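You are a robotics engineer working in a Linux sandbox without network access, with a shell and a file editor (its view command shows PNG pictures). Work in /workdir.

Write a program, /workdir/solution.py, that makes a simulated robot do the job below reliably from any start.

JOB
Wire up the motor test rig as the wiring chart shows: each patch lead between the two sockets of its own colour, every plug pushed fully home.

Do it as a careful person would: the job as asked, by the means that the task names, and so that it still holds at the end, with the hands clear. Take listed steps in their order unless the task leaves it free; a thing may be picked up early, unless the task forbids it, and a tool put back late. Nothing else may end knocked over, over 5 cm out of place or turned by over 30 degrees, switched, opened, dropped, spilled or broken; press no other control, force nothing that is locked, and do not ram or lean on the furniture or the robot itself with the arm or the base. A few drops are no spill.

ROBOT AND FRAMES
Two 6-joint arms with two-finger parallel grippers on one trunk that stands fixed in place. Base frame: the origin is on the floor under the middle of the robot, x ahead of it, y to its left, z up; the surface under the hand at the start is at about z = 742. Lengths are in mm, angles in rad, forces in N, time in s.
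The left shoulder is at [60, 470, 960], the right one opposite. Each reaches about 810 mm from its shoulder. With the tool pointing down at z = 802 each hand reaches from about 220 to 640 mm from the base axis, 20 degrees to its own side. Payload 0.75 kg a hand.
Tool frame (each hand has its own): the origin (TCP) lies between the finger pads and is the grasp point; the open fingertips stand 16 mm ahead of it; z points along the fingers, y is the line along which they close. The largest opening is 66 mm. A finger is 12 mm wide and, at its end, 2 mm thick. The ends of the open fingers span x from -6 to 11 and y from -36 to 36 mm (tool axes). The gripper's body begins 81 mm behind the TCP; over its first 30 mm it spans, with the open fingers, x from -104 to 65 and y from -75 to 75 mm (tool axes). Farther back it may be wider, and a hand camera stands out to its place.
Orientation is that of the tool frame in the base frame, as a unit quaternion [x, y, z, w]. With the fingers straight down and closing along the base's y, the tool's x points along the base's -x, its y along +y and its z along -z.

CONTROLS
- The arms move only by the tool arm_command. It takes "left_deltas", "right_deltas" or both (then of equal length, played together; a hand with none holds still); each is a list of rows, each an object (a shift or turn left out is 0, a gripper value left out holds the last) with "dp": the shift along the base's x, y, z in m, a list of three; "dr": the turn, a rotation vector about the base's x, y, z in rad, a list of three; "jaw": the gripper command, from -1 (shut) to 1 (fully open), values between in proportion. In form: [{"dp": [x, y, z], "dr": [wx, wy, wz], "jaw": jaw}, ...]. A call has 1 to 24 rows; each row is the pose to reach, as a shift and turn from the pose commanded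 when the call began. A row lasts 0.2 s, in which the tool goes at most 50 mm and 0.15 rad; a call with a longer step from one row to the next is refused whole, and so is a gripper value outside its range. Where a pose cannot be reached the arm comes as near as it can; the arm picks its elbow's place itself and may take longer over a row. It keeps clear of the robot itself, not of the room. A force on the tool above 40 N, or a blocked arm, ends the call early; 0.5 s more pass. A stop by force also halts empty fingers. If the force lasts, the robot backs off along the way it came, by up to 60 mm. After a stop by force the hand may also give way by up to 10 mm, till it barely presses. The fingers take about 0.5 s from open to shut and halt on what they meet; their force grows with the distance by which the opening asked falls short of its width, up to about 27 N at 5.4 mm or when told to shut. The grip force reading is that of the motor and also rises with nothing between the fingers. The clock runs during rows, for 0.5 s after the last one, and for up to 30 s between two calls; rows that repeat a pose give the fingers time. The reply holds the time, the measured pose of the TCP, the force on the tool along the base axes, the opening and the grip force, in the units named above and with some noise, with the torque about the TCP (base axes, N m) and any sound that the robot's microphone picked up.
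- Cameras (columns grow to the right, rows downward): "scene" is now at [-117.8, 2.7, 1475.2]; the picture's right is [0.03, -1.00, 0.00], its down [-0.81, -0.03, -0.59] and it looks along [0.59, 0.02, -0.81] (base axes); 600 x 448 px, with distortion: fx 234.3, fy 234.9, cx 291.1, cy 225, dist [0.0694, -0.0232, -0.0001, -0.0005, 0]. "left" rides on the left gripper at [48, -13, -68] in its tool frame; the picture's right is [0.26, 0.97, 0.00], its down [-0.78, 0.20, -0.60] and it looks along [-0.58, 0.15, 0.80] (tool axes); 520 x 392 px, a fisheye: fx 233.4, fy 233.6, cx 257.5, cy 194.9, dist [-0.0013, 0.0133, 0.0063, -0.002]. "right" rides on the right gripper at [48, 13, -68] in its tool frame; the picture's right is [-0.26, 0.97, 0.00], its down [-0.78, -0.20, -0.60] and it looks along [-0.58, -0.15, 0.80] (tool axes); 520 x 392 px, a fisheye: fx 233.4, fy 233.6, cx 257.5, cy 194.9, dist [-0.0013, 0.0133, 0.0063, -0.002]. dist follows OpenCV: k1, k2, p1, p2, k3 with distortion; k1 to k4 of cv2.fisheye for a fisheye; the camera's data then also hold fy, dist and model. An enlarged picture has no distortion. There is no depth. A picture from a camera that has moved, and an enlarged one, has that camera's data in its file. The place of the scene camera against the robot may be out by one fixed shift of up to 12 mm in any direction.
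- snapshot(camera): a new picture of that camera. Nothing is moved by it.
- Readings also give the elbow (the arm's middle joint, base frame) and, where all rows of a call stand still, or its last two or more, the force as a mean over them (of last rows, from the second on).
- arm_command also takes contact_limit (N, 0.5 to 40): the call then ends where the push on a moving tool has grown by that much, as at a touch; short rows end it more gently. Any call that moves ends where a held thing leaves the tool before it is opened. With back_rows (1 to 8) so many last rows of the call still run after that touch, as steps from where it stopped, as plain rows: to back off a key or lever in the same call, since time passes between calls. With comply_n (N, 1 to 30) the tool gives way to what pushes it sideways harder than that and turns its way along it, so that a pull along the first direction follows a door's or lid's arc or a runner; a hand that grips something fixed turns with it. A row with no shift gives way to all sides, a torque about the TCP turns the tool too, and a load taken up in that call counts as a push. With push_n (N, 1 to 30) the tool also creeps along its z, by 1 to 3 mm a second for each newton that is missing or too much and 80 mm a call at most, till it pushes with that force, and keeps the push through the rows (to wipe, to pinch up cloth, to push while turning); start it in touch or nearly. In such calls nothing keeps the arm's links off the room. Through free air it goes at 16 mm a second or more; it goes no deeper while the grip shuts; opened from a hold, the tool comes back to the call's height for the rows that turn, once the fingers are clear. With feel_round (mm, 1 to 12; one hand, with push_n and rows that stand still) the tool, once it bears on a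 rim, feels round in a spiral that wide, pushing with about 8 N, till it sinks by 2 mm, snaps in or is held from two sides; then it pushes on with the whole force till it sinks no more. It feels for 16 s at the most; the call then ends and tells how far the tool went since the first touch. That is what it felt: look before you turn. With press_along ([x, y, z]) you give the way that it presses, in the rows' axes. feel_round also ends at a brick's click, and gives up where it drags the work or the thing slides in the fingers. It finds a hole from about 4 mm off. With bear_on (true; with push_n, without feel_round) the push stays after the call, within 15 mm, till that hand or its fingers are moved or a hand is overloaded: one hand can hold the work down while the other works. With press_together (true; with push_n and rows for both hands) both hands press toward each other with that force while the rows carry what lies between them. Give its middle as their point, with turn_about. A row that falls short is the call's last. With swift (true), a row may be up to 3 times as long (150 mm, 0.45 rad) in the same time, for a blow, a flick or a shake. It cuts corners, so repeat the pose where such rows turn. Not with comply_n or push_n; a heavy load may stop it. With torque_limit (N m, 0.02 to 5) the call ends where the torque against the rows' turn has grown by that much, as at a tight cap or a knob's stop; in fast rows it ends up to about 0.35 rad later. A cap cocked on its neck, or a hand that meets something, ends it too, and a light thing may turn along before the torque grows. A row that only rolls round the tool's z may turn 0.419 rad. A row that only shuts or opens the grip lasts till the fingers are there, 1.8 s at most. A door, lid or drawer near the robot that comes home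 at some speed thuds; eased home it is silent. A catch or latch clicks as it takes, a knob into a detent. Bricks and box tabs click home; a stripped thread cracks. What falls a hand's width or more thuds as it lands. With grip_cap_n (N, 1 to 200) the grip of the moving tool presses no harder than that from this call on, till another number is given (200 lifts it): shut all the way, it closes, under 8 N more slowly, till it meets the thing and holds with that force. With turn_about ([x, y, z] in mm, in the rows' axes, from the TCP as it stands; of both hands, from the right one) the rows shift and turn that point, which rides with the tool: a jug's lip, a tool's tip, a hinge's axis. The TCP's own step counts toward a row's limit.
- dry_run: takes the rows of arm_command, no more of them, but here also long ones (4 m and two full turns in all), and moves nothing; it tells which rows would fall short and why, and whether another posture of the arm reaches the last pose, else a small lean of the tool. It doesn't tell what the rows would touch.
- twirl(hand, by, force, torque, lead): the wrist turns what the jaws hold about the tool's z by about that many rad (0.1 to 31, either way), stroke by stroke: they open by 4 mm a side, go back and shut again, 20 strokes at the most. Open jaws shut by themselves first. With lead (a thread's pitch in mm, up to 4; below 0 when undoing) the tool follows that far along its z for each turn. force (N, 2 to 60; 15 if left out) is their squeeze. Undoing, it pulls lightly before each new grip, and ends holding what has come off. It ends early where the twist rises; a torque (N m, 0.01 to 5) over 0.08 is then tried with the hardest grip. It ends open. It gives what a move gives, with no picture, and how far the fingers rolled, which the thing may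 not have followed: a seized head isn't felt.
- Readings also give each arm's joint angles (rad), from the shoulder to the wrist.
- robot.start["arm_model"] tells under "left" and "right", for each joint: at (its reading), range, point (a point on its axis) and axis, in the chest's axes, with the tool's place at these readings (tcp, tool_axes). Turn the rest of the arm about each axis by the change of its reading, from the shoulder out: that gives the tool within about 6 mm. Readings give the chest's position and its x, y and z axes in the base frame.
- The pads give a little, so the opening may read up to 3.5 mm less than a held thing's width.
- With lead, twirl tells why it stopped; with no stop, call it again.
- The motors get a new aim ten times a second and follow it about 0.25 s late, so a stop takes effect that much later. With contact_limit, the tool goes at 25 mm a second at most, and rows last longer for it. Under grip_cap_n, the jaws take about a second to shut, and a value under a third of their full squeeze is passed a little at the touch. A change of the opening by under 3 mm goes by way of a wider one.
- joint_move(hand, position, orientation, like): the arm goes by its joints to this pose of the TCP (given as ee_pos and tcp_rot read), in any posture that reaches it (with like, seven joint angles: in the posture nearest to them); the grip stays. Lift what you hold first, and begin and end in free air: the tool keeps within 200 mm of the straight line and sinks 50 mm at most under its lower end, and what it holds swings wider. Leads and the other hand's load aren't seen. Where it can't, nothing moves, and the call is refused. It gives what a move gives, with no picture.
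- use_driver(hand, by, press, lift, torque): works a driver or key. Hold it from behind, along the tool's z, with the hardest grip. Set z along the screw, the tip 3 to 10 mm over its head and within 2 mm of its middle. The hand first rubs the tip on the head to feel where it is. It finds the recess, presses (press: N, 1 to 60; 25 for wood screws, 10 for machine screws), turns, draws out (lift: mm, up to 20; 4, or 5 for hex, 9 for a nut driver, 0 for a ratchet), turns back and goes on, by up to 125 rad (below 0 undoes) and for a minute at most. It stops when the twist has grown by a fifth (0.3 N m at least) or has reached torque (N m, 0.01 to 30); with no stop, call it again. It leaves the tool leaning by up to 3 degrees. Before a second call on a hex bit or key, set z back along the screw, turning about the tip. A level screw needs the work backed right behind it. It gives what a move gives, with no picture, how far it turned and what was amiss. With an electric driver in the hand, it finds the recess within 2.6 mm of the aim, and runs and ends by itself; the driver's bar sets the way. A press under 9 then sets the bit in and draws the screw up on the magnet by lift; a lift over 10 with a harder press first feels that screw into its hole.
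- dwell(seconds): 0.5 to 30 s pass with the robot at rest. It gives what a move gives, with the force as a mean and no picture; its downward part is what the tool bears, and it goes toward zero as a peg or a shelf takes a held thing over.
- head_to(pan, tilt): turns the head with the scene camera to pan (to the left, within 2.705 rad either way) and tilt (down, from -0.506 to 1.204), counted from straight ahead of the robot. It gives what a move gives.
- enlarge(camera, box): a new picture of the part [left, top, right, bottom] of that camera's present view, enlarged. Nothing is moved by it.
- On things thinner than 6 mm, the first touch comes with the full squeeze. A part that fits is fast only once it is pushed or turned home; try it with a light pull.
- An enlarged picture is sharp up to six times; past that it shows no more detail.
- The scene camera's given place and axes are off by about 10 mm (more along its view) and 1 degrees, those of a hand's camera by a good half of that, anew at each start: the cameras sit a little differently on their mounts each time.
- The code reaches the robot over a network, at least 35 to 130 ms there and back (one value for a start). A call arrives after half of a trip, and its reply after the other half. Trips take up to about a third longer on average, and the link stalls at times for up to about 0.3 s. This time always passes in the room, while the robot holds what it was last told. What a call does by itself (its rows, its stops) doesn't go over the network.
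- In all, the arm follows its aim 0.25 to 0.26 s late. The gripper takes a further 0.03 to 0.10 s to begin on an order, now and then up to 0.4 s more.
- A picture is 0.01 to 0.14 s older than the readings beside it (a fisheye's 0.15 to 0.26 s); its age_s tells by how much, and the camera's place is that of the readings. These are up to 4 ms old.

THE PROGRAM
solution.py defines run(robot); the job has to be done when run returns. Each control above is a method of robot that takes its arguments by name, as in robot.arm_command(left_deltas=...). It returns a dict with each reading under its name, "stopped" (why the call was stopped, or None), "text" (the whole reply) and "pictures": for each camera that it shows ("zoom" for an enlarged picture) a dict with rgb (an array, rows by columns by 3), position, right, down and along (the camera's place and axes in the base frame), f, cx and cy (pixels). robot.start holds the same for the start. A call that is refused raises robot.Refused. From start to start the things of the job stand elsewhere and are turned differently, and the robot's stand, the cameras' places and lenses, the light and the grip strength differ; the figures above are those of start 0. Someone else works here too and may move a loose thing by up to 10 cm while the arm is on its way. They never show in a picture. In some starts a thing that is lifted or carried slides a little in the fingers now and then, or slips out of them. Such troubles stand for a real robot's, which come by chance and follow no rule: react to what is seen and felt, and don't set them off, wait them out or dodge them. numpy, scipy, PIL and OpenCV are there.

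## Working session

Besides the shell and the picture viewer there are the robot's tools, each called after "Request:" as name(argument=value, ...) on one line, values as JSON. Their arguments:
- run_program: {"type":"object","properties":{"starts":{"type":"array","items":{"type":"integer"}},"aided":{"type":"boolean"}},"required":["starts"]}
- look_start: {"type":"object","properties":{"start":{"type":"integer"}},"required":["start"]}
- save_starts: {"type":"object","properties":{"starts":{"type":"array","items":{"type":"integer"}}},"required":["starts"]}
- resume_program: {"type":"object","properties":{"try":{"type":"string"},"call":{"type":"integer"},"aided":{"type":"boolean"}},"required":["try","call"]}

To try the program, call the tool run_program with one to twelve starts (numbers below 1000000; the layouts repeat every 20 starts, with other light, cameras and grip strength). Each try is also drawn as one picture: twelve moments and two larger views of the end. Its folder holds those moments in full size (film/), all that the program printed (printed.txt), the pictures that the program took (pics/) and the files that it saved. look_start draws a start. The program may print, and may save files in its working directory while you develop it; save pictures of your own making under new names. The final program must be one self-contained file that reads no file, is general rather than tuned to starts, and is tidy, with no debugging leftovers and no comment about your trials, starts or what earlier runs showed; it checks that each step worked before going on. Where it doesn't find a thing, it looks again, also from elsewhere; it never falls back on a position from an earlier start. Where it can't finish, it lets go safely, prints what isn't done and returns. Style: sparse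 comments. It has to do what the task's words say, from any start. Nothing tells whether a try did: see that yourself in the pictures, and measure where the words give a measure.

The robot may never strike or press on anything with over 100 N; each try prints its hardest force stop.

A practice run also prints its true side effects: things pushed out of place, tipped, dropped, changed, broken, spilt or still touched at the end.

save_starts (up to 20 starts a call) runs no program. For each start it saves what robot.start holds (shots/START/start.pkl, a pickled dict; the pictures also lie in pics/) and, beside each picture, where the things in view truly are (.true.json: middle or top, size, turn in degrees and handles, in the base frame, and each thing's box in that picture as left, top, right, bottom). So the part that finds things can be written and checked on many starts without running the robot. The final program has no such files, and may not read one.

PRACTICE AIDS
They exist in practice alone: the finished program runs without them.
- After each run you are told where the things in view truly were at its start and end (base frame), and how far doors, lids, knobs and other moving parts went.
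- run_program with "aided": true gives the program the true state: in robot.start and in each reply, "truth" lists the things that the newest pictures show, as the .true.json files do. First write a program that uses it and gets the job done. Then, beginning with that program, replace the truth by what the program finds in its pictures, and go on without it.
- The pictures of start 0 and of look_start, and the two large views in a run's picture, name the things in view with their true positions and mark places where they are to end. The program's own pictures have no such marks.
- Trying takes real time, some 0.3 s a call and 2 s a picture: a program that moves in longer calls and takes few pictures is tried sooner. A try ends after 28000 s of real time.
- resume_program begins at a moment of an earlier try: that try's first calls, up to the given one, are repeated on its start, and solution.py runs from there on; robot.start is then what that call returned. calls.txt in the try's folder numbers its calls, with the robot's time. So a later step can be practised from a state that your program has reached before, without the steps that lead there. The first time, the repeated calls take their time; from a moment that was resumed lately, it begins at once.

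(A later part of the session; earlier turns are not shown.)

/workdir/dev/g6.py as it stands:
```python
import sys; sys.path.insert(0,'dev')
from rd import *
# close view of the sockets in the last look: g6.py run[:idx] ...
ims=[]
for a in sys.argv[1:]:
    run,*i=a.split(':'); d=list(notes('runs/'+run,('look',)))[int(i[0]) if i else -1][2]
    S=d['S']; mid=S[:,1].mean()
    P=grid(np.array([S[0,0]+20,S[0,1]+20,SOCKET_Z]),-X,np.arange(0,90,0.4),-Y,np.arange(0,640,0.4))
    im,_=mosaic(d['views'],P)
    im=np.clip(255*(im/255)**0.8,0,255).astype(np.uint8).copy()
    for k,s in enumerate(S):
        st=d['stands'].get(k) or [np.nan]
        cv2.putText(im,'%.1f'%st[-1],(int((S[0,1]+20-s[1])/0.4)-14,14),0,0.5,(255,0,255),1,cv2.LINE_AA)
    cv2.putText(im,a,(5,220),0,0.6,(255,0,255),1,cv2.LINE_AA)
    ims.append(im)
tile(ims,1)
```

```bash
cd /workdir && cp solution.py dev/old/solution_032.py && python3 dev/g6.py 032_start58 032_start5008 032_start5029 032_start5034 032_start5025 032_start5144 && cp view/b.png view/c1.png && python3 dev/g6.py 032_start5126 032_start5106 032_start48 032_start100 032_start101 032_start102 && cp view/b.png view/c2.png && python3 dev/f2.py runs/032_* | cut -c1-220
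```

```text
runs/032_start100 27 steps, 14 clean
   59.7 == tug green 0 [371. 186.] [-120. 50.] left 30 plug [438. 204.] to [318. 218.] tz0.0 [tug grip 1.6 tip z 0.0] [tugged 1.6 [-119.35 49.45 8.08] [ ]
   100.7 == tug yellow 0 [302. -36.] [-70. 0.] right 15 plug [419. -27.] to [350. -31.] tz-1.4 [tug grip 2.0 tip z -1.7] [tugged 2.0 [-70.88 1.83 5.55] [ 3.]
   184.1 white L9 t30 c2.3 (452 17 -23) hv0.84 tz-0.7 |0.86 STOP:blocked OK17
   225.0 == tug red 0 [321. 132.] [-92. -38.] left 30 plug [406. 121.] to [313. 111.] tz-0.6 [tug grip 1.6 tip z -0.3] [tugged 1.4 [-93.47 -35.36 5.59] [ ]
   264.4 == tug red 0 [298. 163.] [-70. 0.] left 30 plug [399. 149.] to [329. 156.] tz-0.6 [tug grip 1.2 tip z -0.6] [tugged 1.2 [-69.16 -0.71 7.24] [ 4]
   543.9 yellow L3 t30 c0.7 (348 -27 3) hv0.97 tz-1.3 |0.95 d2(-2 -0) |0.98 OK17
   641.8 == tug orange 0 [ 333. -142.] [-100. 0.] right 30 plug [ 447. -114.] to [ 349. -129.] tz-0.6 [tug grip 1.6 tip z -0.7] [tugged 1.4 [-100.98 2.06 6.99] [ 4]
   827.4 orange R12 t30 c1.2 (349 -120 8) hv0.97 tz-0.7 |0.88 x+1 z-3 p-18 |0.86 OK18
   868.0 == tug orange 1 [ 340. -157.] [-50. 120.] right 30 plug [ 403. -226.] to [ 335. -119.] tz1.4 [tug grip 0.0 tip z 2.3] [tugged 0.0 [4.62 0.98 2.27] [-2.97]
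   893.6 == tug orange 1 [ 343. -122.] [ 0. 100.] right 30 plug [ 354. -247.] to [ 348. -147.] tz-0.8 [tug grip 1.6 tip z -0.4] [tugged 1.6 [-1.21 99.75 4.96] [-3.]
   923.7 == tug orange 1 [ 339. -103.] [-49. 49.] left 30 plug [ 337. -164.] to [ 318. -108.] tz-0.5 [tug grip 1.8 tip z -0.2] [tugged 1.8 [-48.85 49.27 9.02] [ 4]
   953.0 orange L15 t30 c11.4 (285 -121 -119) hv0.92 tz-1.5 [no seat] [put down (array([330. , -84.28]), ]
   988.1 brown R11 t38 c1.7 (430 -358 -12) hv0.97 tz-0.1 |0.90 d-0(3 0) |0.88 OK16
runs/032_start101 21 steps, 16 clean
   56.5 == tug white 0 [318. -39.] [-92. -38.] right 15 plug [427. -36.] to [332. -52.] tz-2.5 [tug grip 2.2 tip z -2.4] [tugged 2.2 [-92.1 -38.4 5.97] [ 2.]
   133.4 red L5 t30 c1.9 (443 5 -38) hv0.95 tz0.2 |0.95 d3(-0 -1) |0.95 OK17
   296.3 yellow R3 t30 c2.8 (406 -173 -33) hv0.93 tz-1.0 |0.98 d-0(3 1) |0.98 STOP:blocked OK17
   383.3 green L8 t30 c10.8 (401 174 52) hv0.98 tz0.2 [no seat] [put down (array([ 330. , -123.8]),]
   451.8 == tug orange 0 [ 300. -241.] [-65. 27.] right 30 plug [ 410. -245.] to [ 343. -235.] tz-1.9 [tug grip 2.0 tip z -2.1] [tugged 2.0 [-64.88 26.09 5.91] [ 4]
runs/032_start102 20 steps, 16 clean
   55.6 == tug green 0 [411. 317.] [-130. 0.] left 22 plug [489. 351.] to [366. 326.] tz0.4 [tug grip 1.9 tip z 0.8] [tugged 1.9 [-130.64 0.24 5.37] [ 4]
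   313.5 == tug orange 0 [375. -26.] [-92. 38.] right 22 plug [476. -11.] to [383. -5.] tz1.0 [tug grip 1.9 tip z 1.1] [tugged 1.5 [-65.92 34.93 4.93] [-2]
   379.5 blue R10 t22 c2.0 (457 -43 41) hv0.97 tz0.8 |0.92 NOSOCK d4(-1 -1) |0.92 NOSOCK OK17
   462.8 purple R13 t15 c1.0 (465 -144 22) hv0.95 tz1.0 |0.85 NOSOCK d3(-0 -2) |0.85 NOSOCK d1(3 -1) |0.90 NOSOCK d3(1 -2) |0.92 NOSOCK d2(2 -0) |0.90 NOSOCK d1(1 -1) |0.88 NOSOCK d2(2 -2) |0.92 NOSOCK OK18
runs/032_start48 32 steps, 17 clean
   56.6 == tug yellow 0 [ 346. -109.] [-120. 50.] right 30 plug [ 455. -100.] to [333. -84.] tz2.1 [tug grip 1.6 tip z 2.1] [tugged 1.6 [-120.47 50.6 8.21] [ 5]
   210.4 green L8 t30 c10.8 (445 162 25) hv0.97 tz0.4 [no seat] [put down (array([330. , 3.26]), np]
   239.2 green R8 t22 c0.9 (328 21 61) hv0.94 tz1.3 |0.84 OK17 [no tug red 1]
   278.3 red R5 t30 c1.1 (383 14 75) hv0.78 [HELD BACK [ -5.61 -3.95 -11.7 ] Tr] tz9.7 [no tug red 1]
   299.0 red R5 t30 c2.0 (403 27 74) hv0.91 tz1.2 [no seat] [put down (array([330. , 83.26]), n]
   333.6 == tug red 0 [337. -64.] [-100. 0.] right 15 plug [399. 3.] to [324. -36.] tz0.7 [tug grip 2.0 tip z 0.6] [tugged 2.0 [-99.26 -1.36 7.93] [ 4]
   411.8 == tug black 4 [419. 110.] [-130. 0.] left 30 plug [487. 195.] to [392. 144.] tz0.7 [tug grip 1.6 tip z 0.7] [tugged 1.4 [-127.12 0.44 7.15] [ 4]
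   480.5 == tug red 4 [235. 13.] [ 0. -40.] left 30 plug [282. 71.] to [265. 41.] tz0.7 [tug grip 2.0 tip z 0.6] [tugged 1.8 [ -1.78 -38.5 6.55] [-4]
   550.3 red R0 t30 c10.7 (281 55 133) hv0.93 tz1.6 dr0.91 x+0 z+2 p-6 [no seat] [put down (array([330. , 83.26]), n]
   660.8 == tug yellow 1 [326. -39.] [-49. 49.] right 30 plug [ 385. -100.] to [336. -50.] tz1.4 [tug grip 1.8 tip z 1.3] [tugged 1.8 [-49.22 48.3 5.08] [-4.]
   908.5 == tug orange 1 [ 445. -143.] [-130. 0.] right 22 plug [ 442. -188.] to [ 360. -151.] [HELD BACK [-4.39 -0.48 -8.18] True] tz2.7 [tug grip 0.0 tip z 2.2] [tugged 0.0 [5.87 1.31 2.16] [-0.52] [no tug orange 1]
   1010.6 == tug brown 1 [ 418. -438.] [-120. 50.] right 30 plug [ 432. -481.] to [ 339. -409.] tz0.7 [tug grip 1.6 tip z 0.8] [tugged 1.6 [-121.33 52.45 7.14] [ ]
   1080.2 == again 12 0.9000000000000021 0.3 right tz35.3 d16(0 1)
   1108.3 == again 6 0.9000000000000021 0.0 right tz36.4 GAP10.5 STOP:blocked d20(-0 1)
   1135.1 == again 14 1.1000000000000023 0.6 right tz35.2 d18(0 1)
runs/032_start5008 51 steps, 8 clean
   55.6 == tug yellow 0 [331. -94.] [-100. 0.] right 22 plug [432. -86.] to [332. -91.] tz1.0 [tug grip 2.2 tip z 1.0] [tugged 2.2 [-100.89 1.9 6.36] [ 3.]
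   93.6 == tug yellow 0 [ 363. -136.] [-92. 38.] right 22 plug [ 423. -128.] to [ 329. -114.] tz1.0 [tug grip 2.2 tip z 1.0] [tugged 2.2 [-93.12 37.55 6.39] [ 6]
   169.4 white R9 t30 c0.4 (470 -29 -6) hv0.79 tz0.9 dr0.52 x-1 z+0 p+0 |0.61 OK16 [no tug red 0]
   206.4 green L2 t30 c0.8 (425 132 8) hv0.92 tz-0.0 |0.98 OK16 [no tug red 0]
   242.3 green L8 t30 c10.8 (421 177 25) hv0.92 tz-0.1 [no seat] [put down (array([330. , 137.8]), n] [no tug red 0]
   270.6 green R8 t38 c1.6 (327 158 91) hv0.97 tz1.3 |0.90 OK15 [no tug red 1]
   311.7 red R5 t30 c1.0 (379 37 71) hv0.88 [covered]
   326.4 == tug red 3 [324. -51.] [-92. -38.] left 30 plug [367. 39.] to [308. -25.] [HELD BACK [-5.15 3.7 -6.57] True] tz1.9 [tug grip 2.8 tip z 3.2] [HELD BACK [-13.11 -0.17 -5.44] Tru] [tugged 3.7 [-2.38 -6.22 11.38] 
   357.1 red R5 t30 c1.5 (393 20 64) hv0.83 [covered]
   371.8 == tug red 5 [ 322. -120.] [-37. -15.] right 15 plug [393. 21.] to [376. -7.] tz2.0 [tug grip 0.0 tip z 3.1] [tugged 0.0 [-0.01 4.36 3.08] [-4.3]
   394.4 black L1 t30 c1.2 (500 310 38) hv0.77 tz0.2 dr0.78 x+2 z-2 p-4 |0.65 d1(-1 0) |0.72 d1(0 0) |0.74 OK17
   454.2 == tug black 4 [391. 130.] [-130. 0.] left 15 plug [469. 205.] to [365. 159.] tz-0.3 [tug grip 2.5 tip z -0.5] [tugged 2.2 [-131.15 0.35 6.22] [ 4]
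   489.6 black L6 t30 c2.8 (418 175 29) hv0.58 tz1.8 GAP10.5 [HELD BACK [-8.32 -0.55 -4.94] True]
   592.8 yellow R3 t30 c12.5 (387 -140 -11) hv0.79 tz2.5 [trapped]
   614.6 == tug yellow 3 [281. -58.] [15. 37.] left 30 plug [ 368. -134.] to [ 357. -119.] tz-0.2 [tug grip 2.2 tip z 2.1] [tugged 2.2 [16.01 33.55 7.17] [ 4.]
   642.4 yellow R3 t15 c13.9 (374 -137 -19) hv0.79 tz0.2 dr0.67 x+1 z-0 p+1 [no seat] [put down (array([330. , 117.8]), n]
   671.4 yellow L3 t30 c1.2 (334 107 38) hv0.79 tz1.6 GAP10.5
   834.0 brown R11 t30 c2.3 (390 -473 33) hv0.90 tz0.6 |0.84 OK16 [no tug brown 1]
   871.0 brown R16 t15 c1.4 (410 -466 -71) hv0.94 tz-0.3 |0.85 OK17 [search orange 348.7991589965083 -1]
   917.4 == tug orange 4 [308. -50.] [-28. 28.] right 30 plug [ 349. -163.] to [ 334. -129.] tz0.9 [tug grip 1.9 tip z 1.5] [tugged 1.9 [-28.79 29.13 5.46] [ 0]
   946.6 orange R12 t22 c1.0 (340 -113 -63) hv0.89 tz0.5 |0.96 OK17 [search orange 381.39358537002727 -]
   992.2 == tug orange 4 [ 309. -113.] [ 0. -100.] right 30 plug [381. -56.] to [ 341. -126.] tz1.1 [tug grip 2.2 tip z 1.2] [tugged 2.2 [ 1.99 -98.56 5.87] [ 5] [search orange 366.5388145524845 -8]
   1029.0 == tug orange 5 [ 302. -178.] [-38. -92.] right 30 plug [367. -86.] to [ 317. -172.] tz0.8 [tug grip 2.2 tip z 0.9] [tugged 2.2 [-38.87 -92.61 6.43] [ ] [no tug orange 1]
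   1091.8 == again 7 3.3000000000000043 0.0 right tz36.0 OK16 [no tug yellow 1]
   1113.7 yellow R3 t8 c13.0 (441 -241 42) hv0.66 [covered]
   1123.9 == tug yellow 7 [ 373. -198.] [-38. 92.] right 30 plug [ 441. -241.] to [ 380. -172.] tz2.5 [tug grip 0.0 tip z 3.8] [tugged 0.0 [5.86 2.84 3.73] [-3.95] [no tug yellow 1]
   1146.4 yellow R3 t15 c13.2 (441 -235 45) hv0.68 tz0.9 [trapped] [search yellow 445.25379837767855 -]
   1172.9 == tug yellow 11 [ 367. -192.] [ 0. 70.] right 30 plug [ 445. -238.] to [ 413. -200.] tz1.1 [tug grip 2.2 tip z 1.2] [tugged 2.2 [-0.14 71.58 6.39] [-4.]
   1196.4 == tug yellow 1 [ 355. -194.] [-50. 120.] right 30 plug [ 439. -260.] to [ 363. -164.] tz0.9 [tug grip 1.9 tip z 0.8] [tugged 1.6 [-50.15 119.14 4.52] [-]
   1227.6 yellow R3 t30 c3.6 (366 -227 -37) hv0.97 h5 tz4.6 |0.93 d4(-0 -1) |0.96 OK18 [search red 446.6143926493727 -60.6]
   1285.6 == tug red 1 [297. -13.] [-71. 71.] right 30 plug [385. 22.] to [317. 29.] tz1.2 [tug grip 2.2 tip z 1.6] [tugged 2.2 [-70.63 70.95 4.81] [-3]
   1315.8 == tug red 1 [325. 66.] [-50. 120.] left 15 plug [380. -25.] to [321. 90.] tz-1.4 [tug grip 0.0 tip z -0.7] [tugged 0.0 [ 1.53 -1.94 -0.71] [-1]
   1335.6 == tug red 1 [307. 80.] [-50. 120.] left 8 plug [381. -28.] to [317. 84.] tz-1.8 [tug grip 0.0 tip z -1.8] [tugged 0.0 [-0.64 0.56 -1.74] [-1.]
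   1356.0 red L0 t30 c0.7 (338 -5 -8) hv0.88 tz-0.4 |0.91 OK17 [no tug red 1]
   1390.3 red L5 t30 c2.5 (370 -21 -78) hv0.55 h5 [covered]
   1402.4 == tug red 3 [375. 102.] [-50. 120.] left 30 plug [370. -21.] to [353. 102.] tz0.5 [tug grip 0.0 tip z 0.8] [tugged 0.0 [1.46 0.62 0.8 ] [-2.93] [no tug red 1]
   1422.9 red L5 t30 c4.9 (363 -25 -92) hv0.78 tz2.3 GAP10.5 dr0.83 x+6 z-1 p+1 |0.86 STOP:blocked OK18
   1464.2 == again 4 4.600000000000005 0.34920262014522524 left tz37.2 STOP:blocked d12(0 -0)
   1491.3 == again 4 4.600000000000005 0.34920262014522524 left tz33.8 STOP:blocked d12(-1 -1)
   1516.0 == again 4 5.900000000000007 0.34920262014522524 left tz35.9 STOP:slip
   1538.9 == again 4 6.4000000000000075 0.34920262014522524 left tz33.7 STOP:blocked d16(-0 0)
   1563.8 == again 6 0.5000000000000018 0.0 right tz34.7 GAP10.8 STOP:blocked d17(0 0)
   1588.8 == again 14 0.5000000000000018 0.6 right tz35.3 d17(0 1)
runs/032_start5025 21 steps, 16 clean
   132.3 == tug white 0 [304. 153.] [-71. -71.] left 30 plug [405. 164.] to [323. 131.] tz-1.0 [tug grip 1.7 tip z -1.3] [tugged 1.4 [-71.51 -70.39 6.15] [-]
   244.7 green L2 t8 c1.6 (403 336 -8) hv0.90 tz-1.5 |0.88 OK17 [search green 438.48167335480525 27]
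   288.6 == tug green 4 [365. 298.] [-92. 38.] left 15 plug [438. 274.] to [345. 308.] tz-2.4 [tug grip 1.7 tip z -2.4] [tugged 1.4 [-92.68 37.56 6.4 ] [ 2]
   513.9 == tug orange 0 [370. -52.] [-92. 38.] right 22 plug [462. -35.] to [369. -30.] tz0.8 [tug grip 2.0 tip z 1.1] [tugged 2.0 [-70.44 34.03 4.96] [-2]
   725.8 orange R12 t22 c0.8 (395 8 62) hv0.98 tz0.3 |0.94 d2(2 -1) |0.90 OK18
runs/032_start5029 27 steps, 15 clean
   60.9 == tug yellow 0 [ 267. -140.] [-40. 0.] right 30 plug [ 380. -107.] to [ 342. -116.] tz-1.0 [tug grip 1.6 tip z -1.3] [tugged 1.6 [-40.82 0.63 7.22] [ 5.]
   136.8 white R4 t30 c1.6 (465 26 35) hv0.84 tz-1.4 |0.87 STOP:blocked OK16
   325.4 == tug green 1 [274. 117.] [-40. 0.] left 30 plug [359. 115.] to [319. 116.] tz1.2 [tug grip 1.9 tip z 1.3] [tugged 1.9 [-39.16 0.92 6.64] [ 3.]
   436.0 yellow R7 t30 c1.0 (343 -106 11) hv0.95 tz-2.3 |0.93 d1(3 1) |0.98 OK18
   485.8 yellow L3 t45 c3.1 (388 -171 -46) hv0.95 tz1.8 [HELD BACK [-3.26 -3.68 10.96] Fals]
   508.0 yellow L3 t45 c5.5 (390 -170 -48) hv0.95 tz0.6 dr0.54 x+1 z-1 p+1 [trapped]
   533.4 == tug yellow 4 [ 333. -108.] [-49. 49.] right 30 plug [ 377. -172.] to [ 334. -118.] tz-0.1 [tug grip 0.0 tip z 0.2] [tugged 0.0 [1.7 3.27 0.19] [-2.9 -]
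   558.7 yellow L3 t45 c6.1 (378 -172 -55) hv0.96 tz0.4 dr0.63 x-1 z-0 p+3 [trapped]
   583.1 == tug orange 0 [ 326. -200.] [-100. 0.] right 30 plug [ 436. -193.] to [ 336. -197.] tz-1.4 [tug grip 1.6 tip z -2.3] [tugged 1.6 [-99.43 0.8 8.3 ] [ 4. ] [no tug orange 0]
   619.2 blue R10 t30 c0.3 (442 -283 -15) hv0.93 tz-1.6 |0.98 OK16 [no tug orange 0]
   760.6 == tug orange 1 [ 265. -206.] [-40. 0.] right 30 plug [ 366. -213.] to [ 327. -211.] tz-1.6 [tug grip 1.9 tip z -1.8] [tugged 1.9 [-39.61 -0.56 6.92] [ 4]
   937.7 == tug yellow 6 [316. -91.] [ 0. 100.] left 30 plug [ 311. -192.] to [314. -93.] tz0.2 [tug grip 1.6 tip z 1.8] [tugged 1.6 [-0.97 98.5 5.77] [ 3.4]
runs/032_start5034 26 steps, 17 clean
   55.0 == tug green 0 [325. 199.] [-100. 0.] left 30 plug [441. 182.] to [342. 191.] tz0.0 [tug grip 1.9 tip z -0.2] [tugged 1.9 [-99.96 -0.21 6.89] [ 2]
   168.8 == tug yellow 0 [ 316. -110.] [-70. 0.] right 30 plug [425. -65.] to [361. -84.] tz-0.1 [tug grip 1.9 tip z -0.2] [tugged 1.9 [-70.98 -0.39 4.36] [ 3]
   315.0 black L6 t30 c1.9 (486 341 32) hv0.85 tz-0.3 |1.00 |0.97 OK15
   506.3 == tug orange 0 [ 366. -161.] [-130. 0.] right 30 plug [ 484. -163.] to [ 354. -162.] tz-1.2 [tug grip 2.2 tip z -1.3] [tugged 2.2 [-129.96 0.41 7.61] [ 3]
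   672.1 == tug orange 1 [ 270. -203.] [-40. 0.] right 30 plug [ 371. -199.] to [ 331. -200.] tz-1.7 [tug grip 1.9 tip z -1.7] [tugged 1.9 [-41.29 -1.1 6.65] [ 3.]
   704.3 orange R12 t30 c1.2 (331 -194 5) hv0.93 tz-1.0 STOP:slip [lost 0.0]
   724.6 orange R12 t30 c1.1 (326 -188 1) hv0.92 tz-1.2
   743.8 == tug orange 5 [ 246. -151.] [-15. -37.] right 30 plug [ 331. -163.] to [ 313. -165.] tz-1.2 [tug grip 1.9 tip z -1.6] [tugged 1.9 [-15.68 -36.17 7.09] [ ]
   844.2 orange R12 t30 c1.3 (316 -177 6) hv0.95
runs/032_start5106 31 steps, 13 clean
   63.8 == tug yellow 0 [ 357. -100.] [-70. 0.] right 22 plug [443. -62.] to [379. -81.] tz1.1 [tug grip 1.8 tip z 1.6] [tugged 1.8 [-68.77 -0.39 6.61] [ 3]
   93.6 == tug yellow 0 [ 424. -119.] [-100. 0.] right 15 plug [465. -98.] to [ 370. -116.] tz0.3 [tug grip 2.2 tip z 0.2] [tugged 2.2 [-98.18 1.06 6.38] [ 2.]
   203.3 == tug red 0 [299. 152.] [-70. 0.] left 30 plug [409. 111.] to [344. 128.] tz-1.4 [tug grip 1.3 tip z -1.3] [tugged 1.1 [-70.79 -0.17 6.4 ] [ 3]
   240.4 green L2 t15 c1.4 (454 166 -30) hv0.93 tz-1.2 |0.88 x-0 z-1 p-10 |0.90 OK18
   280.0 green L8 t30 c3.4 (480 204 3) hv0.97 tz-0.6 |0.88 STOP:blocked OK17
   357.9 == tug black 4 [436. 148.] [-120. 50.] left 30 plug [509. 249.] to [439. 220.] tz-0.9 [tug grip 1.1 tip z -1.0] [tugged 1.1 [-116.16 49.59 9.32] [ ]
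   389.1 black L6 t30 c1.8 (439 246 47) hv0.81 tz-0.8 |0.97 d2(0 0) |0.97 d-1(-2 -2) |1.00 OK14
   451.6 red L0 t30 c0.7 (305 192 26) hv0.92 tz-0.5
   473.4 red L0 t30 c0.7 (300 179 25) hv0.93
   489.2 == tug red 4 [240. 83.] [-15. 37.] left 30 plug [341. 85.] to [321. 89.] tz-1.8 [tug grip 1.1 tip z -2.4] [tugged 1.1 [-16.54 36.76 6.99] [ 3]
   605.6 yellow R7 t22 c2.4 (362 -73 44) hv0.97 tz1.0 |0.98 STOP:blocked OK17
   645.8 yellow R3 t30 c10.9 (469 -128 14) hv0.93 tz0.5 [no seat] [put down (array([330. , 79.21]), n]
   788.0 orange R12 t30 c0.9 (422 -141 -63) hv0.81 [HELD BACK [ 0.72 -6.16 -12.66] Tru] tz10.8
   809.4 orange R12 t30 c1.0 (432 -133 -62) hv0.93 tz0.5 |0.93 OK18 [no tug orange 1]
   851.9 orange R15 t15 c4.2 (442 -64 29) hv0.89 [covered]
   865.0 == tug orange 3 [ 338. -182.] [ 27. -65.] right 30 plug [442. -64.] to [ 423. -101.] tz1.2 [tug grip 2.2 tip z 2.2] [tugged 2.2 [ 27.25 -63.01 6.79] [ ]
   1020.3 == tug brown 4 [ 465. -466.] [-120. 50.] right 8 plug [ 574. -465.] to [ 451. -444.] tz-0.9 [tug grip 2.2 tip z -0.6] [tugged 2.2 [-117.98 49.76 6.13] [ ]
   1123.0 == again 9 0.700000000000002 0.0 right tz35.3 STOP:blocked d16(1 0)
runs/032_start5126 37 steps, 16 clean
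   63.1 == tug yellow 0 [ 336. -131.] [-70. 0.] right 15 plug [436. -85.] to [ 373. -105.] tz1.0 [tug grip 1.9 tip z 1.8] [tugged 1.9 [-68.52 -0.59 5.43] [ 3]
   92.8 == tug yellow 0 [ 417. -143.] [-100. 0.] right 15 plug [ 458. -122.] to [ 363. -140.] tz0.8 [tug grip 1.9 tip z 1.4] [tugged 1.9 [-99.08 1.53 7.64] [ 4.]
   204.2 == tug red 0 [292. 128.] [-65. 27.] left 30 plug [402. 87.] to [337. 112.] tz0.2 [tug grip 1.6 tip z 0.2] [tugged 1.4 [-64.1 26.52 6.52] [ 2.]
   280.3 green L8 t30 c3.5 (473 181 1) hv0.93 tz0.4 |0.91 d0(-2 0) |0.93 STOP:blocked OK16
   372.4 == tug black 4 [441. 145.] [-120. 50.] left 30 plug [508. 232.] to [429. 206.] tz0.4 [tug grip 1.4 tip z 0.4] [tugged 1.4 [-119.04 52.45 5.55] [ ]
   486.1 red L5 t38 c1.5 (349 58 -81) hv0.93 tz-0.3 |0.97 STOP:blocked OK17
   571.2 yellow R3 t22 c10.9 (464 -132 26) hv0.97 tz0.2 [no seat] [put down (array([330. , 55.27]), n]
   757.7 == tug orange 4 [ 441. -133.] [-28. 28.] right 30 plug [ 495. -237.] to [ 475. -204.] tz0.4 [tug grip 1.4 tip z 0.1] [tugged 1.4 [-28.05 27.35 5.37] [-2]
   783.2 == tug orange 5 [ 467. -162.] [-49. 49.] right 30 plug [ 497. -206.] to [ 453. -152.] tz-0.1 [tug grip 1.8 tip z -0.1] [tugged 1.8 [-50.52 50.03 6.38] [-4]
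   811.4 == tug orange 6 [ 469. -147.] [-65. 27.] right 38 plug [ 501. -179.] to [ 444. -142.] tz0.4 [tug grip 1.4 tip z 0.5] [tugged 1.4 [-65.23 24.76 4.87] [-3]
   838.2 == tug orange 7 [ 469. -134.] [-65. 27.] right 30 plug [ 505. -161.] to [ 445. -127.] tz-0.0 [tug grip 1.8 tip z 0.0] [tugged 1.8 [-63.61 27.46 5.99] [ 4] [no tug blue 1] [no tug blue 1]
   864.3 blue R10 t30 c0.6 (388 -180 -93) hv0.84 [covered]
   882.5 == tug blue 3 [357. -76.] [-92. 92.] right 30 plug [ 365. -185.] to [321. -78.] tz0.6 [tug grip 1.4 tip z 1.4] [tugged 1.4 [-90.28 92.67 6.98] [-1] [no tug orange 0]
   957.9 blue L14 t30 c11.0 (288 -129 -113) hv0.93 tz-1.7 GAP10.6 [no seat] [put down (array([ 330. , -104.73])]
   1031.3 == tug brown 4 [ 458. -489.] [-120. 50.] right 8 plug [ 567. -490.] to [ 444. -467.] tz-1.3 [tug grip 2.6 tip z -1.2] [tugged 2.6 [-119.43 49.76 6.06] [ ]
   1135.2 == tug orange 8 [ 412. -118.] [-120. -50.] right 22 plug [ 519. -138.] to [ 399. -147.] tz-0.2 [tug grip 0.0 tip z -0.2] [tugged 0.0 [ 0.79 0.18 -0.2 ] [-3.]
   1154.5 == tug orange 9 [ 425. -118.] [-130. 0.] right 22 plug [ 509. -136.] to [ 381. -123.] tz-0.5 [tug grip 0.0 tip z -0.3] [tugged 0.0 [ 0.11 -0.67 -0.33] [-5]
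   1174.0 == tug orange 10 [ 394. -113.] [-92. -38.] right 22 plug [ 509. -135.] to [ 418. -137.] tz-0.2 [tug grip 0.0 tip z 0.6] [tugged 0.0 [1.64 2.79 0.56] [-1.11]
   1193.0 == tug orange 11 [ 442. -118.] [-130. 0.] right 30 plug [ 509. -135.] to [ 381. -122.] tz0.1 [tug grip 1.4 tip z 0.2] [tugged 1.4 [-129.21 -0.06 5.64] [ ]
   1258.4 == again 14 0.4000000000000017 0.42543908433332556 right tz35.7 d16(1 0)
   1283.9 == again 9 1.1000000000000023 0.0 right tz35.7 STOP:blocked d15(0 -0)
runs/032_start5144 25 steps, 14 clean
   55.2 == tug yellow 0 [322. -17.] [-65. -27.] left 15 plug [423. -9.] to [356. -21.] tz0.5 [tug grip 2.1 tip z 0.8] [tugged 2.1 [-40.53 -23.95 5.75] [-]
   122.7 white L9 t45 c3.1 (500 89 14) hv0.85 tz1.2 |0.51 STOP:blocked OK17
   161.9 == tug red 0 [318. 51.] [-92. 92.] left 22 plug [417. 70.] to [316. 98.] tz-0.0 [tug grip 2.4 tip z 0.0] [tugged 2.4 [-90.93 91.01 6.44] [ 3]
   235.7 green L8 t30 c2.1 (436 237 15) hv0.93 tz-0.5 |0.95 d2(-3 2) |0.97 STOP:blocked OK18
   320.0 black L6 t30 c1.1 (454 369 36) hv0.85 tz-0.4 |0.93 x-2 z-0 p-12 |0.87 OK15
   436.4 == tug yellow 1 [265. -41.] [-37. -15.] right 22 plug [380. -17.] to [341. -27.] tz1.1 [tug grip 2.1 tip z 1.1] [tugged 2.1 [-36.96 -14.88 6.43] [ ]
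   547.5 == tug orange 0 [ 342. -170.] [-92. 92.] right 30 plug [ 474. -191.] to [ 366. -145.] tz1.6 [tug grip 1.8 tip z 1.6] [tugged 1.8 [-95.02 91.08 5.67] [-2]
   584.0 == tug brown 0 [ 359. -341.] [-130. 0.] right 8 plug [ 476. -354.] to [ 346. -346.] tz0.3 [tug grip 2.4 tip z 0.5] [tugged 2.4 [-130.59 0.19 6.21] [ 3]
   689.4 == tug blue 1 [ 305. -262.] [-70. 0.] right 8 plug [ 394. -233.] to [ 327. -248.] tz0.1 [tug grip 2.8 tip z 0.4] [tugged 2.8 [-43.6 -1.29 8.93] [-3.]
   782.4 orange R12 t30 c1.2 (376 -119 -24) hv0.95 tz0.7 |0.95 OK17 [search orange 406.66813704286676 -]
   823.2 == tug orange 1 [ 360. -124.] [-27. 65.] right 30 plug [ 410. -247.] to [ 383. -182.] tz0.6 [tug grip 1.8 tip z 1.6] [tugged 1.8 [-27.22 64.85 6.28] [-4]
runs/032_start58 24 steps, 15 clean
   58.7 == tug green 0 [394. 235.] [-130. 0.] left 30 plug [454. 224.] to [325. 233.] tz2.1 [tug grip 1.3 tip z 2.4] [tugged 1.3 [-127.95 -1.15 6.29] [ ]
   100.8 == tug green 0 [414. 274.] [-120. -50.] left 15 plug [459. 265.] to [337. 239.] tz0.1 [tug grip 1.7 tip z 0.2] [tugged 1.7 [-118.35 -49.25 5.46] []
   210.0 == tug yellow 0 [382. 2.] [-100. 0.] left 22 plug [427. -6.] to [328. 1.] tz0.1 [tug grip 2.0 tip z 0.1] [tugged 1.7 [-99.68 -0.98 7.11] [ 2]
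   282.0 white L9 t30 c2.4 (450 26 -25) hv0.81 tz0.4 |0.96 STOP:blocked OK16
   400.9 green L2 t15 c1.6 (349 194 -27) hv0.23 h17
   451.5 == tug green 1 [374. 246.] [-92. 38.] left 22 plug [470. 216.] to [376. 249.] tz-0.3 [tug grip 2.0 tip z -0.4] [tugged 2.0 [-92.24 38.13 7.99] [ 5]
   490.6 green L8 t30 c2.2 (391 283 16) hv0.95 tz-0.6 GAP10.6 |0.93 STOP:blocked OK18
   611.2 == tug orange 0 [ 332. -120.] [-100. 0.] right 30 plug [ 434. -124.] to [ 334. -122.] tz1.8 [tug grip 1.7 tip z 1.8] [tugged 1.7 [-100.95 0.13 5.47] [ 4]
   832.4 orange R15 t22 c1.2 (379 -38 62) hv1.00 tz0.8 |0.96 OK17 [no tug brown 1]
```

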